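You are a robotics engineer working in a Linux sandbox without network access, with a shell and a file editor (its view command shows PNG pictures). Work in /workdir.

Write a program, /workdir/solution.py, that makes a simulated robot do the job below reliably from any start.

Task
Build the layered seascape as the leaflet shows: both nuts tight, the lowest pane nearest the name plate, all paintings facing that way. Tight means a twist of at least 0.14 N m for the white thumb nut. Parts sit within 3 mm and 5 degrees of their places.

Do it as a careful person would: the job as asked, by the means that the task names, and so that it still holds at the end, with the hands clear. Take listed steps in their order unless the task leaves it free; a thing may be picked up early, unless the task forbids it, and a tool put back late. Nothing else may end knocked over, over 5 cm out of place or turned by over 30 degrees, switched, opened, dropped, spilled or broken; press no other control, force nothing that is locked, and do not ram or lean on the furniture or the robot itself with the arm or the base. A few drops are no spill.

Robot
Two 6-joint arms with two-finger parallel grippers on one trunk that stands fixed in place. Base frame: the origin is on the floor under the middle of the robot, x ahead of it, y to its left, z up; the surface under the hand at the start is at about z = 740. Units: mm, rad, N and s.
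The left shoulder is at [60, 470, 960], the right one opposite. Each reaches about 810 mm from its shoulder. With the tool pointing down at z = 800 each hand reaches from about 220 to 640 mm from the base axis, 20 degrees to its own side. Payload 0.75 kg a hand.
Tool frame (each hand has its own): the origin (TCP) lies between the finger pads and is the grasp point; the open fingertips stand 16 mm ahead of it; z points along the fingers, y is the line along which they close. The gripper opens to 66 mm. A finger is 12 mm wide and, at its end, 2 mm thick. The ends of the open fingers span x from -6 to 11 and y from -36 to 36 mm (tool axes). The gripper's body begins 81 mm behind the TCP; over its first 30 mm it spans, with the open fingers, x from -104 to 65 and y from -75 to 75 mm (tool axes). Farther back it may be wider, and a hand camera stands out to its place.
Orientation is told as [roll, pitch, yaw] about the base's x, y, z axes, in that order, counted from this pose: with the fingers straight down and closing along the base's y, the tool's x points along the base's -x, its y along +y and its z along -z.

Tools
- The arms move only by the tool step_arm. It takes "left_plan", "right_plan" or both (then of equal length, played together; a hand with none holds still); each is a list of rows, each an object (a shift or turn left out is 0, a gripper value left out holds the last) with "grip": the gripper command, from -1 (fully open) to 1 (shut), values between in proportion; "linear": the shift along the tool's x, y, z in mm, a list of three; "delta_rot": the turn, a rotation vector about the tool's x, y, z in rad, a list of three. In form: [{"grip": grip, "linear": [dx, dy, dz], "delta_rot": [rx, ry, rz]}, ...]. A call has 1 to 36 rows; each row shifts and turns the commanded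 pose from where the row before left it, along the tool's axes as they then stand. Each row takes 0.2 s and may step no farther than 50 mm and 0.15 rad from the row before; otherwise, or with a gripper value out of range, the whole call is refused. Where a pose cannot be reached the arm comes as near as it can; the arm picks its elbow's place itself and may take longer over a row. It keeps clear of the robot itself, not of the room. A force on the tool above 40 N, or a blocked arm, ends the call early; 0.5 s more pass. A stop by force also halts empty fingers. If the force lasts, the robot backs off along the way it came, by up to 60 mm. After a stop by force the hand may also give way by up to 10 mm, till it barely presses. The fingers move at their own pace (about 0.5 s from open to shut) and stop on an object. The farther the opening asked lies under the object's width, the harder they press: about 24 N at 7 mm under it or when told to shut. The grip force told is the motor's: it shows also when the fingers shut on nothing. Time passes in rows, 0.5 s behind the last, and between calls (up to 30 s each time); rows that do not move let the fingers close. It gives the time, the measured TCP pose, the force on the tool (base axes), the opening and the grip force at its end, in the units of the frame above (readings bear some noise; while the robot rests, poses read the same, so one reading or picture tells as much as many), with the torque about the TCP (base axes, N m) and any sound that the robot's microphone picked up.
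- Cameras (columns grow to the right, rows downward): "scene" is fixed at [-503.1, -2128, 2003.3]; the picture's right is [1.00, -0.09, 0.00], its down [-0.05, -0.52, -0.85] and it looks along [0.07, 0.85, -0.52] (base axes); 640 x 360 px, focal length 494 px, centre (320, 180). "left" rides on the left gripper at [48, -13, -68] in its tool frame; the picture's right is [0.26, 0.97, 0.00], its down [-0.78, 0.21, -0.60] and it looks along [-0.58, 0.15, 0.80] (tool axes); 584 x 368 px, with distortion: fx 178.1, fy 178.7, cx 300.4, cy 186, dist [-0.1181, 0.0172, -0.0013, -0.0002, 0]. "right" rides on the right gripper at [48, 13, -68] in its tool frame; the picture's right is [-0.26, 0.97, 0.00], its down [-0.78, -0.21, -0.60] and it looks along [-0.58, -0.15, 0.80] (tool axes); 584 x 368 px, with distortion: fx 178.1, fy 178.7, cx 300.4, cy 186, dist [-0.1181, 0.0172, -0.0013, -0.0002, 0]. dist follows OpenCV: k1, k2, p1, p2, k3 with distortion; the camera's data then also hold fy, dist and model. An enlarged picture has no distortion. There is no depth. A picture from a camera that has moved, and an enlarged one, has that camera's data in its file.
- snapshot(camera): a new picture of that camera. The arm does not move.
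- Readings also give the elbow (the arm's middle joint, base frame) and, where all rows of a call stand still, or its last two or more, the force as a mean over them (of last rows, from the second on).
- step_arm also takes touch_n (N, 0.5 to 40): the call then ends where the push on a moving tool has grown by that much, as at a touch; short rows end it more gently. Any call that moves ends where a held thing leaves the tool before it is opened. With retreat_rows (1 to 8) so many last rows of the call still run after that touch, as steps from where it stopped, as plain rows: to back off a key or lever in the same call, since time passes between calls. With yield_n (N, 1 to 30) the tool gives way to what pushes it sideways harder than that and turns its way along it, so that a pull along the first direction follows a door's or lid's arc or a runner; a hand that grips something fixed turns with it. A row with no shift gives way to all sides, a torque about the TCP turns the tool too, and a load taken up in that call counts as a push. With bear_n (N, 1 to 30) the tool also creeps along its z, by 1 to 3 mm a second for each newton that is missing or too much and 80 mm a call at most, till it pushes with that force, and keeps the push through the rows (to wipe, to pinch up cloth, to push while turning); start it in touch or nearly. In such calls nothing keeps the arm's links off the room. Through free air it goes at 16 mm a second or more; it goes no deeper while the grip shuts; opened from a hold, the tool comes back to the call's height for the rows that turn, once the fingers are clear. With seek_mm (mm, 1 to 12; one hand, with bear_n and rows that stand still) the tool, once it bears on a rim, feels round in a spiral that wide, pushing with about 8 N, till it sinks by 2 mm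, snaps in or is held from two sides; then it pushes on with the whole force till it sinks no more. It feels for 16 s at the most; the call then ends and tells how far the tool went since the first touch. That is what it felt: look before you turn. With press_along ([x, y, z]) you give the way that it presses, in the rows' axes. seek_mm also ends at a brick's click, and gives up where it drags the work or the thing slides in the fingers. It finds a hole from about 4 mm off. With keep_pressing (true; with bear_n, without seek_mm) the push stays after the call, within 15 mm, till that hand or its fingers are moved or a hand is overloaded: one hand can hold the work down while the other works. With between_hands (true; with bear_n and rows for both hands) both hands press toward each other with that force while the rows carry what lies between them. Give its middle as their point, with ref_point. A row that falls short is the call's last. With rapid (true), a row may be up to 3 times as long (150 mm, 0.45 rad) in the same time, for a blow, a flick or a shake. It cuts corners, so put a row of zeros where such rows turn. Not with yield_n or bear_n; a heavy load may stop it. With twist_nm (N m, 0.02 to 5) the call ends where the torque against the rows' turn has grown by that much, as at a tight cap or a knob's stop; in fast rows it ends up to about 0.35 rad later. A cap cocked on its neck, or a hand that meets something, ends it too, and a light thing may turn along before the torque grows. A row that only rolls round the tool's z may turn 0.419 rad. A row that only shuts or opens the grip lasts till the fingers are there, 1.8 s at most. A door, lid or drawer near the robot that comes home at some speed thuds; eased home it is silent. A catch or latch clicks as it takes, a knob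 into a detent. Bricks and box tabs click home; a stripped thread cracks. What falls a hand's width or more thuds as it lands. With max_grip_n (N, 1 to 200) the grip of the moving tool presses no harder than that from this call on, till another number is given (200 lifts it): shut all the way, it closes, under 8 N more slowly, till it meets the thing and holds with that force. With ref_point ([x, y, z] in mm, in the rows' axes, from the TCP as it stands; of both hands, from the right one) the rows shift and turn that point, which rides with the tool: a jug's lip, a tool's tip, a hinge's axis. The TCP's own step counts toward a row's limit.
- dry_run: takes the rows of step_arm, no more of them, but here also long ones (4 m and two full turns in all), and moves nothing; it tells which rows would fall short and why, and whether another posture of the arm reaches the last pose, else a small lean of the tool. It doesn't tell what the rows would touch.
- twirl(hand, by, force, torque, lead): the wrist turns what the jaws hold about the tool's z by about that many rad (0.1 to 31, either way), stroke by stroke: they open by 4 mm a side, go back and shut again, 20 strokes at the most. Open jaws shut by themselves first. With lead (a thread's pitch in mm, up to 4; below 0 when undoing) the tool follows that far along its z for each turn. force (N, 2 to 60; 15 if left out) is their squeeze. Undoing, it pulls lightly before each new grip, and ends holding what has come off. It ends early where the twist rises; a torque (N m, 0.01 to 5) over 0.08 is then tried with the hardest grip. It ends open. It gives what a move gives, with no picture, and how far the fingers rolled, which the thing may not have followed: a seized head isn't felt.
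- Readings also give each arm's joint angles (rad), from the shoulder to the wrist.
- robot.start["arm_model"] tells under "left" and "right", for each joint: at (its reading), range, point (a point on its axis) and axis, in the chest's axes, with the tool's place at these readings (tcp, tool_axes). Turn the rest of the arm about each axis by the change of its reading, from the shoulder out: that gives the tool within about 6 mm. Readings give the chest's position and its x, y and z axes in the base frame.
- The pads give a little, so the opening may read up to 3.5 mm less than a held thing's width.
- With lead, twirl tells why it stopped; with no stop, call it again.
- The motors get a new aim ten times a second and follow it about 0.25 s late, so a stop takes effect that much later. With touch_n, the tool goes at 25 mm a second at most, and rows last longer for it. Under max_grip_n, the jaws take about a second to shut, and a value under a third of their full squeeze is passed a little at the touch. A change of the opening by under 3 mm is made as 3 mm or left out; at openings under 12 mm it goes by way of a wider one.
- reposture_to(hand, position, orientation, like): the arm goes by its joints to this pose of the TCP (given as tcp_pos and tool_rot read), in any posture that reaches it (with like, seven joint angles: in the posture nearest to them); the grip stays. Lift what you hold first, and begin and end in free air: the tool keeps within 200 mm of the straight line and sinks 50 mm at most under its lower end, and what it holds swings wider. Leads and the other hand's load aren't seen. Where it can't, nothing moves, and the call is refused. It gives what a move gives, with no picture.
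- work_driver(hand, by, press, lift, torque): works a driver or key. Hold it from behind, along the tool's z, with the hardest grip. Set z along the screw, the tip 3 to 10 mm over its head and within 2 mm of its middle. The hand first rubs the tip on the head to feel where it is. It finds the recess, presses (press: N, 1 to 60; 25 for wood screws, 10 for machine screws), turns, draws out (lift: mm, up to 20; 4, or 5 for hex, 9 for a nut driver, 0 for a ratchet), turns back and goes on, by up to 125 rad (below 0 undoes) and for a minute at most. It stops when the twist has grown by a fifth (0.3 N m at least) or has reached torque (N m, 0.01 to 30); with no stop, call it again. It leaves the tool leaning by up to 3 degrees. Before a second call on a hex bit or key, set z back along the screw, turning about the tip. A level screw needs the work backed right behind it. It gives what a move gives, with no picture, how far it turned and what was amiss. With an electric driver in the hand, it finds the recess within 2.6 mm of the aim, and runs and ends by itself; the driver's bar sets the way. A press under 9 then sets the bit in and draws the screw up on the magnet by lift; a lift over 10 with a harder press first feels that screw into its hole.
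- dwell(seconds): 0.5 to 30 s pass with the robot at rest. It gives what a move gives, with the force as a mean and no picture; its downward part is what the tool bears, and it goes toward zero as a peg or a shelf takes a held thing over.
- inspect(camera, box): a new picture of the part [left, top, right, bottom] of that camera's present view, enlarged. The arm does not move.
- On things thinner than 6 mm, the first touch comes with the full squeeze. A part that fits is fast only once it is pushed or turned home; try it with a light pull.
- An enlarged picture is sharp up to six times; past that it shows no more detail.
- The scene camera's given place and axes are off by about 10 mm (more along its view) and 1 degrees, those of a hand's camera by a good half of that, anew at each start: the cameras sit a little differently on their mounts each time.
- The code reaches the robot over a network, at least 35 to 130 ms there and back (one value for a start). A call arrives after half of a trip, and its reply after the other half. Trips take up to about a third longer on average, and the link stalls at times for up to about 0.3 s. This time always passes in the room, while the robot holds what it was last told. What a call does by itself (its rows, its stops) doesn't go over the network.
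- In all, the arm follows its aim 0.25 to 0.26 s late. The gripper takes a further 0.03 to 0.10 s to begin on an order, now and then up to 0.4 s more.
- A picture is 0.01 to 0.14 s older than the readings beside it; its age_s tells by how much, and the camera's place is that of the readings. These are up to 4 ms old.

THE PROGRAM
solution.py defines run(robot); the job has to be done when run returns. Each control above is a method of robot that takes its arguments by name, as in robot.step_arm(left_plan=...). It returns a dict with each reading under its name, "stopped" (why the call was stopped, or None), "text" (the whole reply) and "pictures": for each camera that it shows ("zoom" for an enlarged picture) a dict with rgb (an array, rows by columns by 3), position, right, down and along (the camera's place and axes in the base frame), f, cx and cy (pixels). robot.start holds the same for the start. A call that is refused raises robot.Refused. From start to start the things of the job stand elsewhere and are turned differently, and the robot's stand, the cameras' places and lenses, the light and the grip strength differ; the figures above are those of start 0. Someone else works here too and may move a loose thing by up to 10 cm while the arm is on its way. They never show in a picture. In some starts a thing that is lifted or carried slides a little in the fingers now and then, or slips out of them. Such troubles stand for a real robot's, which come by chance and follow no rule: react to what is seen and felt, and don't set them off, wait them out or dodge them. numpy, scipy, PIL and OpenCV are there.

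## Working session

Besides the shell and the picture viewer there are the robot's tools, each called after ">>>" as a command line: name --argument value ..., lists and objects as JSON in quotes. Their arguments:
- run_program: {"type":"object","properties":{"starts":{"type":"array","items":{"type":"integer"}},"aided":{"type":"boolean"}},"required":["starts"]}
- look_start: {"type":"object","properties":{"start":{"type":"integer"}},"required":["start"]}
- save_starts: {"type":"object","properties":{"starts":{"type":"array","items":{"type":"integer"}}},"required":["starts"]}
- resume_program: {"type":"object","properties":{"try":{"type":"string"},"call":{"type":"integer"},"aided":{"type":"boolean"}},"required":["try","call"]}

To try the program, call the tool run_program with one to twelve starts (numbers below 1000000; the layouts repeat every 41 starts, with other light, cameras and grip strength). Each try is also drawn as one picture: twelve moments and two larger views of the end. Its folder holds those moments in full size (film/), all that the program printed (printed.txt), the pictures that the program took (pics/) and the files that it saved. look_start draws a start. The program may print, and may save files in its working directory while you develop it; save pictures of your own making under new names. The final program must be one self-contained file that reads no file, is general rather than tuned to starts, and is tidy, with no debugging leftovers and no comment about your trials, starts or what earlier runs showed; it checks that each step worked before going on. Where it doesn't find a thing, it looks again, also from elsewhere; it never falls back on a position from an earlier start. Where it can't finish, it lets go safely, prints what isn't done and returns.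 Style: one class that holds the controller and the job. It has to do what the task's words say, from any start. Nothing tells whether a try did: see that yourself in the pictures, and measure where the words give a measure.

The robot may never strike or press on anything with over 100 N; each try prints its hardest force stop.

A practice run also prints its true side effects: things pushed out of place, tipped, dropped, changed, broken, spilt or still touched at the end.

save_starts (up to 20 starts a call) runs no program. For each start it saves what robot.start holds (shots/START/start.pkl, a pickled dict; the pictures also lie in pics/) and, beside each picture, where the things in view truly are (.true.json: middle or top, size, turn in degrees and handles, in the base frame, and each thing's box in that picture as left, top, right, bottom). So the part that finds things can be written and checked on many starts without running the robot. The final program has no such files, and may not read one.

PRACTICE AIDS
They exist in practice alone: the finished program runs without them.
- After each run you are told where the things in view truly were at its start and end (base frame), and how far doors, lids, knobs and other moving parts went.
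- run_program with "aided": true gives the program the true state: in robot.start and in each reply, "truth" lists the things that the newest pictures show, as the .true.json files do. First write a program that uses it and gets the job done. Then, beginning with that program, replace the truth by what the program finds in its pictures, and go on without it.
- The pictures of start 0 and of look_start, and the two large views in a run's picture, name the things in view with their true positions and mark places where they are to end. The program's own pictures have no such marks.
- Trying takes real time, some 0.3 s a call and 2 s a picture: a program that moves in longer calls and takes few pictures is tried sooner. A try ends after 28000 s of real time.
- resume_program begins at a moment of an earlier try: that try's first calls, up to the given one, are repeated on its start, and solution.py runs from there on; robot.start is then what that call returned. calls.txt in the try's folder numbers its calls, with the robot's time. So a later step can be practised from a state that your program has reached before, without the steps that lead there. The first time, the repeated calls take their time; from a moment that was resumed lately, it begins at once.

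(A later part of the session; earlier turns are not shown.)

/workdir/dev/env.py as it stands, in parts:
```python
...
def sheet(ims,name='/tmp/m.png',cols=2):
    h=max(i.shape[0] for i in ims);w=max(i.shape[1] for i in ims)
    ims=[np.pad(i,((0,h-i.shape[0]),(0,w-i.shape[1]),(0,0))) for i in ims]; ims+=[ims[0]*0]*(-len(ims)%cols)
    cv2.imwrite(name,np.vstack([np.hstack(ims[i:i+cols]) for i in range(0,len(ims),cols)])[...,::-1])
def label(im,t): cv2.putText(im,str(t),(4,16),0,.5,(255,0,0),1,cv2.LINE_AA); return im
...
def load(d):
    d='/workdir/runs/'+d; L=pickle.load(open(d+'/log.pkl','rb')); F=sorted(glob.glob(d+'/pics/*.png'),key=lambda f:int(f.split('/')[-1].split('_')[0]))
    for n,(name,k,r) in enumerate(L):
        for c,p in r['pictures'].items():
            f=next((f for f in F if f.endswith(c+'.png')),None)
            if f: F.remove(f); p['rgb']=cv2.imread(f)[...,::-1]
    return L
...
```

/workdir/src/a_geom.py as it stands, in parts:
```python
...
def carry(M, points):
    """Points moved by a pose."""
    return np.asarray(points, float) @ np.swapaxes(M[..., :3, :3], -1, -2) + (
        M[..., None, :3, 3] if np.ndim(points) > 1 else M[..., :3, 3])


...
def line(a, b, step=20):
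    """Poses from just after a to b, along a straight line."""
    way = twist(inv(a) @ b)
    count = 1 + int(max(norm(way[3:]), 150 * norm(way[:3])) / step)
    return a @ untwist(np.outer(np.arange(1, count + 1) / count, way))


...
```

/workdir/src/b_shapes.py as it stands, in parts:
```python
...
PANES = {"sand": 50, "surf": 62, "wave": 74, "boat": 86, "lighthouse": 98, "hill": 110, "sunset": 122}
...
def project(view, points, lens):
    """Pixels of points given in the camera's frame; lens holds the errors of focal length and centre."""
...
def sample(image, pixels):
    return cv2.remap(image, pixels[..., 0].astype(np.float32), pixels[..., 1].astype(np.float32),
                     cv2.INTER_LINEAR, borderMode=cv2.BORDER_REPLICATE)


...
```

```bash
cd /workdir && cat src/d_motion.py src/e_find.py
```

```text
    # ------------------------------------------------------------ motion

    def lag(self, hand, q, way):
        """How far the aim must lead each joint, against its weight and its friction."""
        weight, trim = weight_torques(hand, q), self.arms[hand].trim
        friction = JOINT_FRICTION + 0.00155 * abs(weight) * [0, 1, 0, 0, 0, 0]
        return weight * JOINT_GIVE + way * friction + (trim[0] * (1 - way) + trim[1] * (1 + way)) / 2

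    def aim_for(self, hand, q, way):
        return np.clip(q + self.lag(hand, q, way), AIM_LOW, AIM_HIGH)

    def sync(self, hand):
        """Sets the aim outright, in free air; rows only tell how it changes."""
        arm = self.arms[hand]
        aim = self.aim_for(hand, arm.q, 0)
        M = forward(hand, aim) @ DOWN
        try:
            reply = self.call("reposture_to", hand=hand, position=M[:3, 3].tolist(),
                              orientation=Rotation.from_matrix(M[:3, :3]).as_euler("xyz").tolist(),
                              like=list(self.reply[hand + "_joint angles"]))
        except self.robot.Refused:
            return
        arm.aim, arm.way, arm.synced = aim, np.zeros(6), not reply["stopped"]

    def play(self, hand, rows, aim):
        """Plays rows that end at this aim. False after a stop or a shortfall, which leave the arm where it is."""
        arm = self.arms[hand]
        arm.aim = aim
        for first in range(0, len(rows), 36):
            reply = self.call("step_arm", **{hand + "_plan": rows[first:first + 36]})
            short = "out of reach" in reply["text"]
            if short:
                arm.failed.append(forward(hand, aim))
            if short or reply["stopped"]:
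                arm.aim, arm.way, arm.synced = self.aim_for(hand, arm.q, 0), np.zeros(6), False
            if arm.held is not None and not self.holding(hand, arm.held):
                raise LookupError(f"the {arm.held.name} has left the fingers")
            if short or reply["stopped"]:
                return False
        return True

    def drive(self, hand, path, pace=1.0, free=True, grip=None, swings=None):
        """Moves through these joint readings. In free air, learns from where the arm comes to rest.

        swings are turns of the wrist's joints that are laid over the last stretch.
        """
        arm = self.arms[hand]
        q, aims = arm.q, [arm.aim]
        for target in path:
            way = np.where(abs(target - q) > WORTH_TURNING, np.sign(target - q), arm.way)
            if (way != arm.way)[1:3].any():
                aims.append(self.aim_for(hand, q, way))
            aims.append(self.aim_for(hand, target, way))
            q, arm.way = target, way
        if swings is not None:
            arm.way[3:] = 0
            shares = np.minimum(np.linspace(0.1, 1.3, len(swings)), 1)[:, None]
            aims[-1:] = (aims[-2] + shares * (self.aim_for(hand, q, arm.way) - aims[-2])
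                         + swings + np.sign(swings.round(4)) * JOINT_FRICTION)
        rows = [row for a, b in itertools.pairwise(aims) for row in rows_between(hand, a, b, pace)]
        if grip is not None:
            rows[0]["grip"] = grip
        arrived = self.play(hand, rows + [{}], aims[-1])
        if arrived and free:
            learnt = np.where([arm.way <= 0, arm.way > 0], 0.3, 0.1) * np.clip(q - arm.q, -0.02, 0.02)
            arm.trim = np.clip(arm.trim + learnt, -0.02, 0.02)
        return arrived

    def glide(self, hand, poses, **options):
        """Moves the tool through these poses, straight from each to the next."""
        path = np.vstack([line(a, b) for a, b in itertools.pairwise([self.tool(hand), *poses])])
        return self.drive(hand, self.joints(hand, path), **options)

    def lower(self, hand, goal, sway=(0, 0)):
        """A short step that may meet something; false if the tool stays above the goal.

        The wrist meanwhile sways the held thing in shrinking loops, so far along and across itself.
        """
        if any(sway):
            wrist, thing = carry(goal, -200 * Z), goal @ self.arms[hand].held.pose
            angles = np.arange(18) * pi / 2
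            loops = np.c_[np.cos(angles), np.sin(angles)] * sway * np.r_[np.linspace(1.1, 0.3, 17), 0][:, None]
            lever = thing[:3, 3] - wrist
            turns = np.cross(lever, loops @ thing[:3, :2].T) / (lever @ lever)
            swings = backward(hand, pose(turns, wrist) @ move(-wrist) @ goal) - backward(hand, goal)
            arrived = self.drive(hand, self.joints(hand, goal[None]), free=False, swings=swings)
        else:
            arrived = self.glide(hand, [goal], pace=0.3, free=False)
        return arrived and (self.tool(hand) - goal)[2, 3] < 3.5

    def obstacles(self, *skip):
        """Points on all things that stand on the table or the base, but these."""
        return np.vstack([np.empty((0, 3))] + [
            carry(self.frame(thing), thing.shape.cloud) for thing in self.things
            if self.known(thing) and not isinstance(thing.carrier, str) and not any(thing is s for s in skip)])

    def around(self, hand):
        """Points on everything that this hand must not touch on its way."""
        other = self.arms[OTHER[hand]]
        load = [] if other.held is None else [carry(other.held.pose, other.held.shape.cloud)]
        return np.vstack([self.obstacles(), carry(self.tool(OTHER[hand]), np.vstack([HAND_CLOUD] + load))])

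    def ground(self, points):
        """Height of the felt, the table or the robot's stand under these points, or of what may lie far out."""
        if not self.known(self.board):
            return FLOOR + 130 + 0 * points[..., 0]
        beyond = (abs(carry(inv(self.frame(self.board)), points)[..., :2]) - [275, 380]).max(-1)
        table = np.where(beyond < 0, FLOOR, TABLE + np.clip((beyond - 40) / 5, 0, 60))
        return np.where(points[..., 0] < 182, 862, table)

    def clearance(self, tools, opening, points, load=None):
        """Least gap round a hand at each of these poses; load holds the corners of what it carries."""
        solids = hand_solids(opening) + ([] if load is None else [load])
        corners = carry(tools, np.vstack(solids))
        gaps = (corners[..., 2] - self.ground(corners)).min(1) + 5
        hulls = [planes_of(corners).astype(np.float32) for corners in solids]
        for number, tool in enumerate(tools):
            local = carry(inv(tool), points).astype(np.float32)
            local = local[(abs(local[:, :2]) < 160).all(1) & (local[:, 2] < 170)]
            for planes in hulls:
                gaps[number] = (planes[:, :3] @ local.T + planes[:, 3:]).max(0).min(initial=gaps[number])
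        return gaps

    def travel(self, hand, goal, grip=None):
        """Goes to a pose in free air, over whatever is in the way."""
        if not self.arms[hand].synced:
            self.sync(hand)
        held = self.arms[hand].held
        load = None if held is None else carry(held.pose, held.shape.corners)
        opening = self.opening(hand) if grip is None else max(self.opening(hand), 33 * (1 - grip))
        start, points, best = self.tool(hand), self.around(hand), (-np.inf, None)
        for rise in (None, 0, 25, 50, 80, 110, 150, 200):
            if rise is None:
                path = self.joints(hand, np.array([goal]))
            else:
                top = max(start[2, 3], goal[2, 3]) + rise
                up, down = (within_reach(hand, move((top - M[2, 3]) * Z) @ M) for M in (start, goal))
                path = self.joints(hand, np.vstack([line(start, up, 60), [down], line(down, goal, 60)]))
            dense = np.vstack([np.linspace(a, b, 2 + int(abs(b - a).max() / 0.04))
                               for a, b in itertools.pairwise([self.arms[hand].q, *path])])
            gaps = self.clearance(self.tool(hand, dense), opening, points, load)
            moved = np.r_[0, np.cumsum(norm(np.diff(self.tool(hand, dense)[:, :3, 3], axis=0), axis=1))]
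            wanted = np.minimum(18, np.minimum(gaps[0] + 0.1 * moved, gaps[-1] + 0.1 * (moved[-1] - moved)) - 2)
            if (gaps - wanted).min() > best[0]:
                best = (gaps - wanted).min(), path
            if best[0] >= 0:
                break
        return self.drive(hand, best[1], pace=1.0 if held is None else 0.8, grip=grip)

    def withdraw(self, hand):
        """Takes the hand out of the other one's way."""
        rest = flat(300, 330 * SIDE[hand], 0, 1000) @ DOWN
        if norm(self.tool(hand)[:3, 3] - rest[:3, 3]) > 30:
            self.travel(hand, rest)

    def grip(self, hand, opening):
        """Sets the opening; 0 is the full squeeze."""
        self.play(hand, [{"grip": grip_for(opening)}], self.arms[hand].aim)

    def roll(self, hand, goal, opening=None, pace=1.0):
        """Turns the last joint alone to this roll. Before a new opening, the other joints are set at rest."""
        arm = self.arms[hand]
        aim, rows = arm.aim, []
        if opening is not None:
            aim, arm.way = self.aim_for(hand, arm.q, 0), np.zeros(6)
            rows = rows_between(hand, arm.aim, aim) + [{"grip": grip_for(opening)}]
        angle = goal + SIDE[hand] * aim[5]
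        count = int(abs(angle) / 0.41 / pace) + 1
        rows += [{"delta_rot": [0, 0, angle / count]}] * count
        return self.play(hand, rows, np.r_[aim[:5], -SIDE[hand] * goal])

    def roll_at(self, hand, M):
        """How far the last joint is rolled with the tool at M."""
        return -SIDE[hand] * self.joints(hand, M)[5]

    def twist_felt(self, hand):
        """The torque against a clockwise roll."""
        return -reading_pose(self.reply, hand)[:3, 2] @ self.reply[hand + "_moment"]

    def wound_back(self, hand, M):
        """The turn about the upright that leaves a tool at M a full stroke to roll."""
        return spin(Z, STROKE + self.roll_at(hand, M))

    def lookout(self, target, distance, toward, points):
        """An empty hand and a pose, clear of the points, from which its camera sees the target about that way."""
        leans = radians([[x, y, 0] for x in range(-60, 61, 12) for y in range(-60, 61, 12) if np.hypot(x, y) < 65])
        turns = (pose(leans)[:, None] @ spin(Z, np.arange(12) * pi / 6) @ DOWN).reshape(-1, 4, 4)
        turns, ranges = np.tile(turns, (3, 1, 1)), np.repeat([1, 1.3, 1.7], len(turns))
        rays = carry(turns, CLEAR_RAY)
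        eyes = target - distance * ranges[:, None] * rays
        blocked = np.zeros(len(eyes), bool)
        for thing in filter(self.known, self.things):
            back = inv(self.frame(thing))
            blocked |= hidden(thing.shape.outer, carry(back, target), carry(back, eyes)) & ~hidden(
                thing.shape.outer, carry(back, target), carry(back, target - rays))
        options = []
        for hand, arm in self.arms.items():
            tools = move(eyes - carry(turns, arm.wide.mount[:3, 3])) @ turns
            cost = (self.effort(hand, tools) + 0.4 * norm(backward(hand, tools) - arm.q, axis=1) + 3 * ranges
                    + 6 * norm(rays - toward / norm(toward), axis=1) + np.where(blocked, np.inf, 0))
            for batch in np.argsort(cost)[:600].reshape(-1, 20) if arm.held is None else ():
                free = batch[np.isfinite(cost[batch]) & (self.clearance(tools[batch], 66, points) > 20)]
                if len(free):
                    options.append((cost[free[0]], hand, tools[free[0]]))
                    break
        return min(options, key=lambda option: option[0])[1:] if options else None

    def view_from(self, target, distance, toward=-Z, points=None):
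        """Takes the camera of an empty hand to where it sees this point, and gives its picture."""
        found = self.lookout(target, distance, toward, self.obstacles())
        if found is None:
            return None
        hand, tool = found
        self.make_room(hand, tool)
        self.travel(hand, tool, grip=-1)
        return self.photograph(hand, points)

    def make_room(self, hand, tool):
        """Withdraws the other hand if it is near this one's way."""
        other = self.tool(OTHER[hand])[:3, 3]
        if min(SIDE[hand] * (M[1, 3] - other[1]) for M in (tool, self.tool(hand))) < 300:
            self.withdraw(OTHER[hand])

    # ------------------------------------------------------------ finding things

    def top_view(self, views, height):
        """Log colours of the plane at this height as seen from above, and where they are known."""
        points = np.dstack([GRID, np.full(GRID.shape[:2], height)])
        layers, weights = [], []
        for view in views:
            camera, lens = self.camera(view), self.lens(view)
            local = carry(inv(camera), points)
            coarse = local[1::3, 1::3]
            shown = in_sight(view, coarse.reshape(-1, 3), lens, self.blockers(view, None))
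            shown = cv2.resize(shown.reshape(coarse.shape[:2]).astype(np.uint8), GRID.shape[1::-1])
            feather = np.clip(cv2.distanceTransform(shown, cv2.DIST_L2, 3) / 6 - 0.3, 0, 1)
            steep = (camera[2, 3] - height) / norm(local, axis=2)
            weights.append(feather * steep ** 8 * (steep > 0.4))
            layers.append(np.log(sample(view.image, project(view, local, lens)) + 10))
        layers, weights = np.array(layers), np.array(weights)[..., None]
        total = weights.sum(0) + 1e-9
        rough = (layers * weights).sum(0) / total
        for layer, weight in zip(layers, weights[..., 0]):
            if (weight > 0.05).any():
                layer -= np.median((layer - rough)[weight > 0.05], axis=0)
        return (layers * weights).sum(0) / total, total[..., 0] > 1e-4

    def match(self, thing, views, poses, shift, yaw):
        """Takes the thing to be at whichever of these poses the pictures bear out best, if any."""
        former, best = thing.pose, (0, None)
        for M in poses:
            thing.pose = M
            fits = [self.sight(view, thing.shape, lambda _: M, self.blockers(view, thing), resting(M, shift, yaw))
                    for view in views]
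            fits = [fit for fit in fits if fit is not None and fit.size >= thing.least_size]
            support, size = sum(fit.share * fit.size for fit in fits), sum(fit.size for fit in fits)
            if support > (thing.least_share + 0.1) * size and support - 0.6 * size > best[0]:
                best = support - 0.6 * size, M
        if best[1] is None:
            thing.pose = former
            return False
        self.put(thing, None, best[1], resting(best[1], 1.5 * shift, yaw))
        return any([self.see(view, thing) for view in views])

    def survey(self):
        """Pictures of the whole table from high up, in postures that also tell the arms' errors."""
        views = []
        for hand in SIDE:
            self.withdraw(hand)
        for hand, side in SIDE.items():
            if self.arms[hand].held is None:
                for x, y, z, yaw, ahead, out in SURVEY:
                    lean = radians([out * side, -ahead, 0])
                    self.travel(hand, pose(lean, (x, y * side, z)) @ spin(Z, radians(yaw * side)) @ DOWN, grip=-1)
                    views.append(self.photograph(hand))
                self.see_fingers(*views[-len(SURVEY):])
                self.withdraw(hand)
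        return views

    def find_base(self, views):
        """Finds the base, but for a half turn."""
        spots = []
        for view in views:
            logs, known = self.top_view([view], FLOOR + DECK)
            spots += [(*spot, view) for spot in patches(np.clip(warmth(logs), 0, 1), known, (165, 165), 22,
                                                        radians(np.arange(0, 90, 15)), 1)]
        spots.sort(key=lambda spot: -spot[0])
        for _, x, y, yaw, view in spots:
            if self.match(self.base, [view], flat(x, y, yaw + np.arange(4) * pi / 2), 8, 0.12):
                if sum(bool(self.see(spot[-1], self.base)) for spot in spots if spot[-1] is not view) >= 2:
                    return True
        self.base.pose = None
        return False

    def find_name_plate(self):
        """Turns the base's frame so that the name plate is toward its -x."""
        y, z = np.meshgrid(np.linspace(-1, 1, 15), np.linspace(5, 11, 4))
        patch = np.stack([np.full(y.size, -92), y.ravel(), z.ravel()], 1)
        for turn in sorted((0, pi), key=lambda turn: -np.cos(yaw_of(self.base.pose) + turn)) * 2:
            face = self.base.pose @ spin(Z, turn)
            view = self.view_from(carry(face, (-92, 0, 12)), 170, face[:3, 0] - Z)
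            if view is None or not self.see(view, self.base, resting(self.base.pose, 2, 0.01)):
                continue
            tones = []
            for points in (patch * [1, 26, 1], patch * [1, 25, 1] + 62 * np.outer(np.sign(y), Y)):
                local = carry(inv(self.camera(view)) @ self.base.pose @ spin(Z, turn), points)
                local = local[in_sight(view, local, self.lens(view), self.blockers(view, None))]
                if len(local) > 15:
                    colours = sample(view.image, project(view, local, self.lens(view))[None])
                    tones.append(np.median(warmth(np.log(colours + 10))))
            if len(tones) == 2 and tones[1] > 0.25 and not 0.45 < tones[0] / tones[1] < 0.7:
                half = spin(Z, turn + pi * (tones[0] > 0.6 * tones[1]))
                self.base.pose = self.base.pose @ half
                self.cov[self.base.block] = adjoint(half) @ self.cov[self.base.block]
                self.cov[:, self.base.block] = self.cov[:, self.base.block] @ adjoint(half).T
                return
        raise RuntimeError("the name plate can't be seen")

    def find_board(self, views):
        logs, known = self.top_view(views, FLOOR + 4)
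        M = find_board(warmth(logs), known)
        self.put(self.board, None, M, resting(M, 4, 0.015))
        self.put(self.leaflet, self.board, LEAFLET_ON_BOARD, 0)
        for pane, (x, y) in zip(self.panes, HOLDERS):
            self.put(pane, self.board, flat(x, y, -pi / 2, 0), IN_HOLDER)
        return sum(bool(self.see(view, self.board)) for view in views) >= 3

    def spots(self, thing, views):
        """Where the pictures show something like this thing, on the table or else on the base: x, y, yaw, height."""
        points = np.dstack([GRID, 0 * GRID[..., 0]])
        local = carry(inv(self.frame(self.board)), points)
        on_table = (local[..., 0] > -305) & (abs(local[..., 1]) < np.where(local[..., 0] < 50, 480, 405))
        on_base = (abs(carry(inv(self.base.pose), points)[..., :2]) < 115).all(2)
        size = np.ptp(thing.shape.corners, axis=0)[:2] - 4
        yaws = radians([0, 45] if thing.kind == "nut" else np.arange(0, 180, 6))
        twins = [self.frame(other)[:2, 3] for other in self.things
                 if other is not thing and other.name == thing.name and self.known(other)]
        for height, area, least, count in ((0, on_table, 0.05, 5), (DECK, on_base, 0.2, 2),
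                                           (DECK + RAIL_HEIGHT, on_base, 0.2, 2)):
            logs, known = self.top_view(views, FLOOR + height + 12)
            known = cv2.erode((known & area).astype(np.uint8), np.ones((5, 5))) > 0
            for contrast, x, y, yaw in patches(thing.feature(logs), known, size, 3 + size[1] / 3.5, yaws, count):
                if contrast > least and all(norm(twin - (x, y)) > 20 for twin in twins):
                    yield x, y, yaw, FLOOR + height

    def examine(self, thing, x, y, yaw, height):
        """Looks at a spot from near by; true if the thing lies there, in any way."""
        length = np.ptp(thing.shape.corners, axis=0).max()
        spot = np.array([x, y, height])
        view = self.view_from(spot + 12 * Z, 170 + length / 4, points=spot + box(-1, 1, -1, 1, 0, 0) * (35 + length / 4))
        heights = {height} if height > FLOOR else set(np.minimum(self.ground(spot + box(-6, 6, -6, 6, 0, 0)), FLOOR))
        poses = []
        for roll, height in itertools.product(range(4), heights):
            turns = (0, pi) if thing.kind != "nut" else np.arange(12) * pi / 6 if roll == 1 else (0,)
            poses += [flat(x, y, yaw + turn, height) @ lying(thing.shape, roll) for turn in turns]
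        return view is not None and self.match(thing, [view], poses, 5, 0.1)

    def search(self, thing, views):
        """Finds a thing that lies on the table: in these pictures, or else in new ones of all the table."""
        for _ in range(3):
            thing.pose = None
            if thing is self.base:
                if self.find_base(views):
                    return self.find_name_plate()
            elif views and any(self.examine(thing, *spot) for spot in self.spots(thing, views)):
                return
            views = self.survey()
        raise RuntimeError(f"the {thing.name} can't be found")

    def locate(self, thing):
        """Looks from several sides at the place where a thing is missed, and then searches for it."""
        last = self.frame(thing)
        top = np.r_[carry(last, thing.shape.middle)[:2], carry(last, thing.shape.cloud)[:, 2].max()]
        views = []
        for way in (X, Y, -Y, -X):
            view = self.view_from(top, 250, way - 2.5 * Z)
            if view is None:
                continue
            views.append(view)
            if thing.carrier is None:
                if self.check(view, thing) or self.match(thing, views, [last], 6, 0.08):
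                    return
            elif self.check(view, thing.carrier) and self.see(view, thing, ASKEW):
                return
        if thing.kind == "pane":
            raise RuntimeError(f"the {thing.name} can't be found")
        self.search(thing, views)
```

```bash
cd /workdir && cat src/a_geom.py; cat dev/hooks.py dev/j1.py dev/env.py; cat mk.sh
```

```text
"""Builds the layered seascape: light bar, rails, thumb nuts, then the panes.

The hand cameras fit edge models of the parts. One Kalman filter holds the
errors of both arms and the poses of all parts, so that every picture also
calibrates the arm that took it. Units are mm and rad; poses are 4 x 4
matrices, and the geometry helpers work on stacks of them.
"""
import contextlib
import functools
import itertools
from types import SimpleNamespace as Record

import cv2
import numpy as np
from numpy import degrees, pi, radians
from numpy.linalg import inv, norm
from scipy.spatial import ConvexHull, KDTree
from scipy.spatial.transform import Rotation

X, Y, Z = np.eye(3)
SIDE = {"left": 1, "right": -1}
OTHER = {"left": "right", "right": "left"}
DOWN = np.diag([-1.0, 1, -1, 1])            # the tool at roll = pitch = yaw = 0
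FLOOR = 750.0                               # top of the felt board
TABLE = 740.0


# ---------------------------------------------------------------- geometry

def pose(turn=(0, 0, 0), shift=(0, 0, 0)):
    """The pose with this rotation vector and this position."""
    turn, shift = np.broadcast_arrays(np.asarray(turn, float), np.asarray(shift, float))
    M = np.zeros(turn.shape[:-1] + (4, 4))
    M[..., :3, :3] = Rotation.from_rotvec(turn.reshape(-1, 3).copy()).as_matrix().reshape(turn.shape + (3,))
    M[..., :3, 3], M[..., 3, 3] = shift, 1
    return M


def spin(axis, angle):
    return pose(np.multiply.outer(angle, axis))


def move(shift):
    return pose(shift=shift)


def twist(M):
    """Rotation vector and position of a pose, as six numbers."""
    turn = Rotation.from_matrix(M[..., :3, :3].reshape(-1, 3, 3)).as_rotvec()
    return np.concatenate([turn.reshape(M.shape[:-2] + (3,)), M[..., :3, 3]], -1)


def untwist(t):
    return pose(t[..., :3], t[..., 3:])


def adjoint(M):
    """Turns a small twist about the frame M into one about the frame that M is given in."""
    turn = M[:3, :3]
    return np.block([[turn, np.zeros((3, 3))], [np.cross(M[:3, 3], turn, axis=0), turn]])


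def carry(M, points):
    """Points moved by a pose."""
    return np.asarray(points, float) @ np.swapaxes(M[..., :3, :3], -1, -2) + (
        M[..., None, :3, 3] if np.ndim(points) > 1 else M[..., :3, 3])


def yaw_of(M):
    return np.arctan2(M[..., 1, 0], M[..., 0, 0])


def wrap(angle):
    return (angle + pi) % (2 * pi) - pi


def flat(x, y, yaw, z=FLOOR):
    """The pose of a thing that stands upright."""
    return pose(np.multiply.outer(yaw, Z), np.stack(np.broadcast_arrays(x, y, z), -1))


def line(a, b, step=20):
    """Poses from just after a to b, along a straight line."""
    way = twist(inv(a) @ b)
    count = 1 + int(max(norm(way[3:]), 150 * norm(way[:3])) / step)
    return a @ untwist(np.outer(np.arange(1, count + 1) / count, way))


def reading_pose(reply, hand):
    turn = Rotation.from_euler("xyz", reply[hand + "_tool_rot"]).as_rotvec()
    return pose(turn, reply[hand + "_tcp_pos"]) @ DOWN


# ---------------------------------------------------------------- the arms

AIM_LOW = np.array([-3.04, -1.8, 0.25, -3.04, 0.05, -3.04])
AIM_HIGH = np.array([3.04, 1.215, 3.09, 3.04, 2.19, 3.04])
JOINT_LOW = np.array([-2.0, -1.7, 0.2, -3.0, 0.3, -3.0])            # what plans keep to
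JOINT_HIGH = np.array([2.6, 1.19, 2.9, 3.0, 2.16, 3.0])
JOINT_FRICTION = np.array([2.5, 8.0, 7.5, 2.6, 4.5, 3.0]) / 1000
JOINT_GIVE = np.array([0, -3.1, -1.7, -10.0, -6.0, 0]) / 1000       # rad per N m of weight
WORTH_TURNING = np.array([0.7, 2.5, 2.0, 1.5, 1.5, 1.5]) / 1000     # least move for which a joint reverses
REACH = 598.0                               # shoulder to wrist
UPPER_ARM = np.array([59.55, 0, 300])


def shoulder(hand):
    return np.array([60.0, 470 * SIDE[hand], 960])


def links(hand, q):
    """The frames of the six joints, and last that of the tool."""
    axes = (-SIDE[hand] * Z, Y, Y) + (-SIDE[hand] * Z, Y, -SIDE[hand] * Z)
    steps = (shoulder(hand), 0 * Z, UPPER_ARM, 300 * Z, 0 * Z, 0 * Z)
    frames = [np.eye(4)]
    for k, (axis, step) in enumerate(zip(axes, steps)):
        frames.append(frames[-1] @ pose(np.multiply.outer(q[..., k], axis), step))
    return frames[1:] + [frames[-1] @ move(200 * Z)], axes


def forward(hand, q):
    return links(hand, q)[0][-1]


def stretch(hand, M):
    """Distance from the shoulder to the wrist."""
    return norm(M[..., :3, 3] - 200 * M[..., :3, 2] - shoulder(hand), axis=-1)


def backward(hand, M):
    """Joint angles for a tool pose, elbow up."""
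    wrist = M[..., :3, 3] - 200 * M[..., :3, 2] - shoulder(hand)
    upper, crook = norm(UPPER_ARM), np.arctan2(UPPER_ARM[0], UPPER_ARM[2])
    bend = np.arccos(np.clip((norm(wrist, axis=-1) ** 2 - upper ** 2 - 9e4) / (600 * upper), -1, 1))
    bearing = np.arctan2(wrist[..., 1], wrist[..., 0])
    slope = (np.arctan2(norm(wrist[..., :2], axis=-1), wrist[..., 2])
             - np.arctan2(300 * np.sin(bend), upper + 300 * np.cos(bend)))
    W = spin(Y, -slope - bend) @ spin(Z, -bearing) @ M
    side = SIDE[hand]
    return np.stack([-side * bearing, slope - crook, bend + crook,
                     -side * np.arctan2(W[..., 1, 2], W[..., 0, 2]),
                     np.arccos(np.clip(W[..., 2, 2], -1, 1)),
                     -side * np.arctan2(W[..., 2, 1], -W[..., 2, 0])], -1)


def weight_torques(hand, q):
    """Torque (N m) of the arm's own weight about each joint."""
    frames, axes = links(hand, q)
    masses = ((1, 0.8, UPPER_ARM * 0.6), (2, 0.7, 170 * Z), (5, 0.9, 90 * Z))
    total = np.zeros(np.shape(q))
    for link, mass, centre in masses:
        point = carry(frames[link], centre)
        for k in range(1, min(link, 4) + 1):
            lever = np.cross(point - frames[k][..., :3, 3], -9.8e-3 * mass * Z)
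            total[..., k] += ((frames[k][..., :3, :3] @ axes[k]) * lever).sum(-1)
    return total


def within_reach(hand, M):
    """The pose, drawn level toward the shoulder as far as the arm's length asks."""
    wrist = M[:3, 3] - 200 * M[:3, 2] - shoulder(hand)
    share = np.sqrt(max(REACH ** 2 - wrist[2] ** 2, 0)) / norm(wrist[:2])
    return move(min(share - 1, 0) * wrist * [1, 1, 0]) @ M


def rows_between(hand, a, b, pace=1.0):
    """Rows of step_arm that take the aim from one set of joint angles to another."""
    poses = forward(hand, np.linspace(a, b, 9))
    steps = twist(inv(poses[:-1]) @ poses[1:])
    size = max(norm(steps[:, :3], axis=1).max() / 0.14, norm(steps[:, 3:], axis=1).max() / 46) * 8
    poses = forward(hand, np.linspace(a, b, int(size / pace) + 2))
    return [{"delta_rot": step[:3].tolist(), "linear": step[3:].tolist()}
            for step in twist(inv(poses[:-1]) @ poses[1:])]


def grip_for(opening):
    return float(np.clip(1 - opening / 33, -1, 1))


def traced(r):
    class T(SeascapeBuilder):
        def see(s, view, thing, motion=None):
            s.fits=[]; c0=inv(s.camera(view))@s.frame(thing); out=super().see(view,thing,motion); c1=inv(s.camera(view))@s.frame(thing)
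            r.say('  see',thing.name,out,' '.join(f'{f.share:.2f}/{f.size:.0f}/{f.surprise:.1f}' if f else '-' for f in s.fits),'moved',pp(inv(c0)@c1),'pose',pp(thing.pose))
            if SHOW and out is not None: s.draw(view,thing)
            return out
        def draw(s,view,thing):
            if not hasattr(view,'ov'): view.ov=cv2.resize(view.image.clip(0,255).astype(np.uint8),None,fx=2,fy=2,interpolation=cv2.INTER_CUBIC); view.n=getattr(view,'n',r.n)
            e=visible_edges(view,thing.shape,inv(s.camera(view))@s.frame(thing),s.lens(view),s.blockers(view,thing))
            if e is not None:
                for a in (e.pixels+.5)*2-.5: cv2.circle(view.ov,tuple(int(round(v*4)) for v in a),3,(255,0,255),-1,cv2.LINE_AA,2)
            cv2.imwrite(f'ov{view.n:03d}.jpg',view.ov[...,::-1])
        def photograph(s,*a,**k):
            v=super().photograph(*a,**k); v.n=r.n; s.tell(); return v
        def tell(s):
            old=s.__dict__.setdefault('told',set())
            for t in r.log[-1][2].get('truth') or []:
                key=f"{t['name']} {t['centre']} yaw {t.get('yaw')} z {t.get('foot_top_z')} "+' '.join(f'{k}={v}' for k,v in t.items() if k not in('name','centre','yaw','foot_top_z','size','box','handles','boxes'))
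                if key not in old: old.add(key); r.say('    TRUE',key[:200])
        def sight(s,*a,**k):
            f=super().sight(*a,**k); s.__dict__.setdefault('fits',[]).append(f); return f
        def glide(s,hand,poses,**k):
            out=super().glide(hand,poses,**k); r.say('  glide',hand,out,'miss',(s.tool(hand)-poses[-1])[:3,3],degrees(twist(s.tool(hand)@inv(poses[-1]))[:3]),'F',s.reply[hand+'_wrist_force'],'op',s.opening(hand),s.rel(hand)); return out
        def rel(s,hand):
            t=s.arms[hand].held
            return '' if t is None or not s.known(s.base) else 'in base '+pp(inv(s.frame(s.base))@s.frame(t))
        def travel(s,hand,goal,grip=None):
            out=super().travel(hand,goal,grip); r.say(' travel',hand,out,goal[:3,3],'miss',(s.tool(hand)-goal)[:3,3]); return out
        def grip(s,hand,opening):
            super().grip(hand,opening); r.say('  grip',hand,opening,'->',s.opening(hand),s.reply[hand+'_grasp_force'])
        def roll(s,hand,goal,opening=None,**k):
            out=super().roll(hand,goal,opening,**k); r.say('  roll',hand,round(goal,2),opening,'at',round(float(-SIDE[hand]*s.arms[hand].q[5]),2),'twist',round(float(s.twist_felt(hand)),3),'op',s.opening(hand),s.reply[hand+'_grasp_force'],'F',s.reply[hand+'_wrist_force'],'tool',carry(inv(s.frame(s.base)),s.tool(hand)[:3,3])); return out
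        def plan(s,thing,*a,**k):
            p=super().plan(thing,*a,**k); r.say('PLAN',thing.name,p.cost<1e9 and (p.hand,int(p.goal),round(float(p.cost),1),p.opening,pp(p.grasp@DOWN))); return p
        def survey(s):
            s.surveys=getattr(s,'surveys',0)+1
            if s.surveys>MAXSURVEY: raise KeyboardInterrupt('dev survey limit')
            return super().survey()
        def mark(s,name):
            r.limit=s.reply['t']+STEPLIMIT
            d={k:v for k,v in s.__dict__.items() if k not in('robot','fits')}
            d['reply']={k:v for k,v in s.reply.items() if k!='pictures'}
            pickle.dump({k:v for k,v in _plain(d).items()},open(f'ck_{name}.pkl','wb')); r.say('MARK',name,'t',s.reply['t'])
    for name in ('pick','insert','release','locate','examine','match','find_name_plate','fetch','mount','drag','screw','review','post_watcher','set_down','home','stage','take_hold','entered','tighten','recover','search','make_way'):
        if hasattr(SeascapeBuilder,name):
            def wrap_(name=name,f=getattr(SeascapeBuilder,name)):
                def g(s,*a,**k):
                    r.say(name.upper(),*[getattr(x,'name',x) for x in a if isinstance(x,str) or hasattr(x,'name')]); out=f(s,*a,**k)
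                    r.say(name.upper(),'->',pp(out) if isinstance(out,np.ndarray) and out.shape==(4,4) else out if isinstance(out,(bool,np.bool_,type(None))) else '..'); return out
                return g
            setattr(T,name,wrap_())
    return T(r)
SHOW=True; MAXSURVEY=2; STEPLIMIT=480
FEATS={'whiteness':whiteness,'brownness':brownness}
def _plain(d):
    import copy
    d=copy.deepcopy(d)
    for t in d['things']:
        if hasattr(t,'feature'): t.feature=t.feature.__name__
    return d
def restore(B,path):
    d=pickle.load(open(path,'rb')); fresh=[dict(vars(t)) for t in B.things]; reply=B.reply
    B.__dict__.update(d); B.reply=reply
    for t,f in zip(B.things,fresh): t.__dict__.update({k:v for k,v in f.items() if k not in('pose','carrier')})
STEPS=[('found',lambda B:B.find_all()),('bar',lambda B:B.mount(B.bar,BAR_SEATS)),('rails',lambda B:B.fit_rails()),('near',lambda B:B.bring_base_near()),('nuts',lambda B:B.fit_nuts())]+[
  (n,lambda B,k=k:B.mount(B.panes[k],pane_seat(k)[None])) for k,n in enumerate(PANES)]
def run(robot):
    import json,os
    r=Rec(robot); cfg=json.load(open('/workdir/cfg.json')); names=[n for n,_ in STEPS]; first=0
    try:
        if cfg.get('from'):
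            r.start={**r.start,'pictures':pickle.load(open('/workdir/shots/0/start.pkl','rb'))['pictures']}
        B=traced(r)
        if cfg.get('from'):
            restore(B,f"/workdir/runs/{cfg['try']}/ck_{cfg['from']}.pkl"); first=names.index(cfg['from'])+1
        r.limit=r.start['t']+STEPLIMIT
        for n,f in STEPS[first:names.index(cfg.get('to','sunset'))+1]: f(B); B.mark(n)
        for h in SIDE: B.withdraw(h)
    except (Exception,KeyboardInterrupt): traceback.print_exc(limit=-2); r.say(traceback.format_exc())
    finally: r.save()
import glob,pickle,time,json,sys,os
exec(''.join(open(f).read() for f in sorted(glob.glob('/workdir/src/[a-y]_*.py'))))
np.set_printoptions(suppress=True,linewidth=190,precision=2)
def overlay(view,items,scale=1.5,blockers=()):
    im=cv2.resize(view.image.clip(0,255).astype(np.uint8),None,fx=scale,fy=scale,interpolation=cv2.INTER_CUBIC)
    for it in items:
        shape,M,lens=it[:3]; e=visible_edges(view,shape,M,lens,it[3] if len(it)>3 else blockers)
        if e is None: continue
        for a in (e.pixels+.5)*scale-.5: cv2.circle(im,tuple(int(round(v*4)) for v in a),3,(255,0,255),-1,cv2.LINE_AA,2)
    return im
def sheet(ims,name='/tmp/m.png',cols=2):
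    h=max(i.shape[0] for i in ims);w=max(i.shape[1] for i in ims)
    ims=[np.pad(i,((0,h-i.shape[0]),(0,w-i.shape[1]),(0,0))) for i in ims]; ims+=[ims[0]*0]*(-len(ims)%cols)
    cv2.imwrite(name,np.vstack([np.hstack(ims[i:i+cols]) for i in range(0,len(ims),cols)])[...,::-1])
def label(im,t): cv2.putText(im,str(t),(4,16),0,.5,(255,0,0),1,cv2.LINE_AA); return im
def pp(M):
    t=twist(M); return f"({t[3]:.1f},{t[4]:.1f},{t[5]:.1f}|{degrees(t[0]):.1f},{degrees(t[1]):.1f},{degrees(t[2]):.1f})"
def load(d):
    d='/workdir/runs/'+d; L=pickle.load(open(d+'/log.pkl','rb')); F=sorted(glob.glob(d+'/pics/*.png'),key=lambda f:int(f.split('/')[-1].split('_')[0]))
    for n,(name,k,r) in enumerate(L):
        for c,p in r['pictures'].items():
            f=next((f for f in F if f.endswith(c+'.png')),None)
            if f: F.remove(f); p['rgb']=cv2.imread(f)[...,::-1]
    return L
def truths(L):
    T={}
    for n,k,r in L:
        for t in r.get('truth') or []: T[(t['name'],tuple(t['centre']))]=t
    return list(T.values())
def views_of(L):
    B=SeascapeBuilder(Record(start=L[0][2])); V=[]
    for n,(name,k,r) in enumerate(L):
        if 'left_tcp_pos' in r:
            B.reply=r
            for h,a in B.arms.items(): a.q=backward(h,reading_pose(r,h))
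        for c,p in r['pictures'].items():
            if c!='scene' and k.get('camera')!='scene': v=B.view_of(k.get('camera',c),p); v.n=n; V.append(v)
    return B,V
#!/bin/sh
cd /workdir; cat src/[a-y]_*.py dev/rec.py dev/hooks.py dev/$1.py > solution.py; python3 -c "import solution" && wc -l solution.py
```

```bash
cd /workdir && cat /tmp/rect2.py; cat dev/k1.py; ls runs/025_start164 | head -30; cat /tmp/ed.py
```

```text
exec(open('/workdir/dev/env.py').read())
def rect(o,y=-2.5,S=2.2):
    name,n,held,C,lens,img,f,c,d=o; h=PANES[name.split()[0]]; v=Record(focal=f,centre=c,dist=d)
    x,z=np.meshgrid(np.arange(-66,66,1/S),np.arange(h+6,-6,-1/S)); P=np.dstack([x,0*x+y,z])
    return sample(img,project(v,carry(C,P),lens))
if __name__=='__main__':
  ims=[]
  for run in ('024_start128','024_start132'):
    O=pickle.load(open(f'/tmp/panes_{run}.pkl','rb'))
    for name in PANES:
        def sc(o):
            e=inv(o[3])[:3,3]-[0,0,PANES[name]/2]; return -e[1]/norm(e)**2*o[6][0]
        os_=[o for o in O if o[0]==name+' pane']; o=max([o for o in os_ if o[2]],key=sc); ims.append(label(rect(o).copy(),f'{o[1]}'))
  sheet(ims,cols=7)
def dump(B,p):
    plan=B.plan(p)
    if not B.pick(p,plan): return
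    h=plan.hand; k=B.panes.index(p)//2
    B.travel(h,flat(330+70*k,carry(B.frame(B.board),[-200,500*SIDE[h],0])[1],0,850+p.shape.corners[:,2].max()-50)@DOWN)
    B.arms[h].held=None; B.grip(h,40); p.pose=None; p.carrier=None
def drop(B,p,rng,r):
    "lets the pane fall on its way to the base"
    plan=B.plan(p,B.frame(B.base)@move(-100*X)@pane_seat(3)[None])
    if not (plan.cost<np.inf and B.pick(p,plan)): return None
    h=plan.hand; here=B.tool(h); far=rng.choice([0,0,10,40,90]); way=(B.frame(B.base)@move(-100*X)-here)[:3,3]*[1,1,0]
    there=move(way/norm(way)*far+[rng.choice([-1,1])*rng.uniform(3,9),0,far/3])@here
    B.arms[h].held=None; B.glide(h,[within_reach(h,there)],pace=0.5); B.grip(h,21); r.say('DROPPED',p.name,far); return h
def run(robot):
    r=Rec(robot); seed=int(abs(r.start['left_tcp_pos'][0]*10+r.start['right_tcp_pos'][1]*1000)); rng=np.random.default_rng(seed)
    import os; level=int(os.getcwd().split('start')[-1])%4 if 'start' in os.getcwd() else seed%4; data=[]
    try:
        B=traced(r); r.limit=900; B.find_all(); B.mark('found')
        for p in B.panes if level<2 else ():
            M=B.frame(p); w=B.view_from(carry(M,p.shape.middle),150,X-0.9*Z)
            if w is None: continue
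            B.see(w,B.board); v=B.photograph(w.hand,carry(M,box(-62,62,-12,12,0,p.shape.corners[:,2].max()))); B.see(v,B.board)
            data.append(('front',p.name,inv(B.camera(v))@B.frame(p),B.lens(v),v))
        for p in B.panes[:2*level]:
            try: dump(B,p)
            except LookupError: r.say('slipped')
        for p in B.panes[2*level:2*level+2]:
            h=drop(B,p,rng,r)
            if h is None: continue
            last=B.frame(p); B.release(h,p,None,flat(*last[:2,3],yaw_of(last))); p.pose=None; V=[]
            for way in (X,Y,-Y,-X):
                v=B.view_from(np.r_[last[:2,3],FLOOR+20],250,way-2.5*Z)
                if v is not None: B.see(v,B.board); V.append(v)
            B.mark('drop_'+p.name.split()[0]); T=[t for t in r.log[-1][2].get('truth') or [] if t['name']==p.name]
            data.append(('drop',p.name,last,T,V))
    except (Exception,KeyboardInterrupt): traceback.print_exc(limit=-2); r.say(traceback.format_exc())
    finally:
        for d in data:
            for v in (d[-1] if d[0]=='drop' else [d[-1]]): v.image=v.image.astype(np.uint8); v.__dict__.pop('ov',None)
        pickle.dump(data,open('data.pkl','wb')); r.save()
calls.txt
ck_drop_sand.pkl
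ck_found.pkl
data.pkl
film
film.png
log.pkl
log.txt
ov006.jpg
ov008.jpg
ov010.jpg
ov012.jpg
ov014.jpg
ov016.jpg
ov018.jpg
ov021.jpg
ov023.jpg
ov025.jpg
ov027.jpg
ov029.jpg
ov031.jpg
ov033.jpg
ov036.jpg
ov039.jpg
ov041.jpg
ov043.jpg
ov045.jpg
ov047.jpg
ov049.jpg
ov050.jpg
def sub(f,a,b,n=1):
    f='/workdir/'+f; s=open(f).read(); assert s.count(a)>=1,(f,a); open(f,'w').write(s.replace(a,b) if n==0 else s.replace(a,b,n))
def between(f,a,b,new):
    f='/workdir/'+f; s=open(f).read(); i=s.index(a); j=s.index(b,i) if b else len(s); open(f,'w').write(s[:i]+new+s[j:])
```

```bash
cd /workdir && cat > /tmp/front.py <<'E'
exec(open('/workdir/dev/env.py').read())
D={}
for s in (164,165,168,169):
    for d in pickle.load(open(f'/workdir/runs/025_start{s}/data.pkl','rb')):
        if d[0]=='front': D.setdefault(d[1],[]).append(d)
def rect(d,y=-2.5,S=3,C=None):
    _,name,C0,lens,v=d; C=C0 if C is None else C; h=PANES[name.split()[0]]
    x,z=np.meshgrid(np.arange(-66,66,1/S),np.arange(h+6,-6,-1/S)); P=np.dstack([x,0*x+y,z])
    return sample(v.image,project(v,carry(C,P),lens))
if __name__=='__main__':
    ims=[]
    for name in D:
        print(name,[ (np.round(inv(d[2])[:3,3]), d[4].focal[0].round()) for d in D[name]])
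        ims.append(label(rect(D[name][0]).copy(),name))
    sheet(ims,cols=4)
E
python3 /tmp/front.py
```

```text
sand pane [(array([  -8., -104.,  126.]), np.float64(278.0)), (array([  -2., -114.,  125.]), np.float64(266.0)), (array([  -1., -107.,  118.]), np.float64(266.0)), (array([ -15., -107.,  119.]), np.float64(281.0))]
surf pane [(array([   6., -104.,  127.]), np.float64(269.0)), (array([  -3., -115.,  137.]), np.float64(265.0)), (array([   1., -121.,  131.]), np.float64(270.0)), (array([  5., -94., 119.]), np.float64(257.0))]
wave pane [(array([  -7., -109.,  128.]), np.float64(269.0)), (array([  -2., -124.,  125.]), np.float64(266.0)), (array([  -4., -118.,  121.]), np.float64(260.0)), (array([ -16., -111.,  126.]), np.float64(277.0))]
boat pane [(array([ 14., -97., 147.]), np.float64(305.0)), (array([  12., -109.,  154.]), np.float64(331.0)), (array([  18., -113.,  148.]), np.float64(336.0)), (array([ 14., -85., 139.]), np.float64(276.0))]
lighthouse pane [(array([  -1., -100.,  153.]), np.float64(306.0)), (array([  15., -140.,  192.]), np.float64(400.0)), (array([  27., -140.,  187.]), np.float64(399.0)), (array([ -5., -88., 144.]), np.float64(283.0))]
hill pane [(array([ -12., -115.,  140.]), np.float64(260.0)), (array([ -15., -130.,  135.]), np.float64(271.0)), (array([ -13., -120.,  132.]), np.float64(253.0)), (array([ -22., -114.,  139.]), np.float64(266.0))]
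sunset pane [(array([  -0., -130.,  196.]), np.float64(345.0)), (array([  12., -139.,  206.]), np.float64(355.0)), (array([   9., -146.,  200.]), np.float64(383.0)), (array([  -6., -119.,  189.]), np.float64(318.0))]
```

View /tmp/m.png

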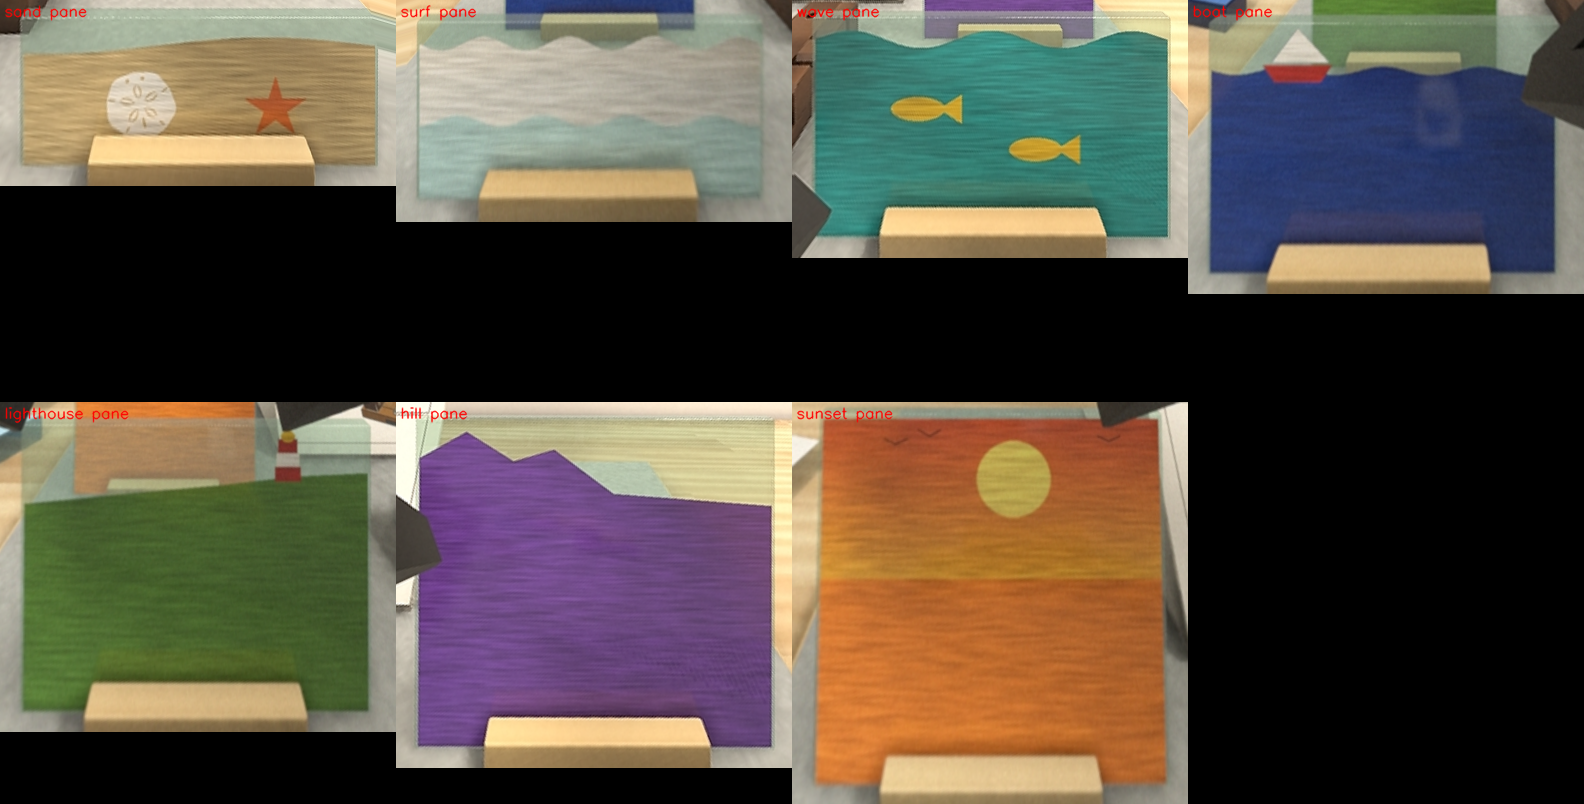

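```bash
cd /workdir && cat > /tmp/front2.py <<'E'
exec(open('/tmp/front.py').read().split("if __name__")[0])
from scipy.optimize import least_squares
S=4
ims=[]
for name in D:
    h=PANES[name.split()[0]]
    d=D[name][1]; im=rect(d,S=6).copy()[:int(6*50)]
    for x in range(-60,61,10): cv2.line(im,((x+66)*6,0),((x+66)*6,400),(255,255,255) if x else (255,0,0),1) if x%20==0 else None
    for z in range(0,130,10):
        y=int((h+6-z)*6)
        if 0<=y<im.shape[0]: cv2.line(im,(0,y),(800,y),(255,255,255),1); cv2.putText(im,str(z),(0,y-2),0,.4,(255,0,0),1)
    ims.append(im)
sheet(ims,cols=2)
E
python3 /tmp/front2.py
```

```text
(no output)
```

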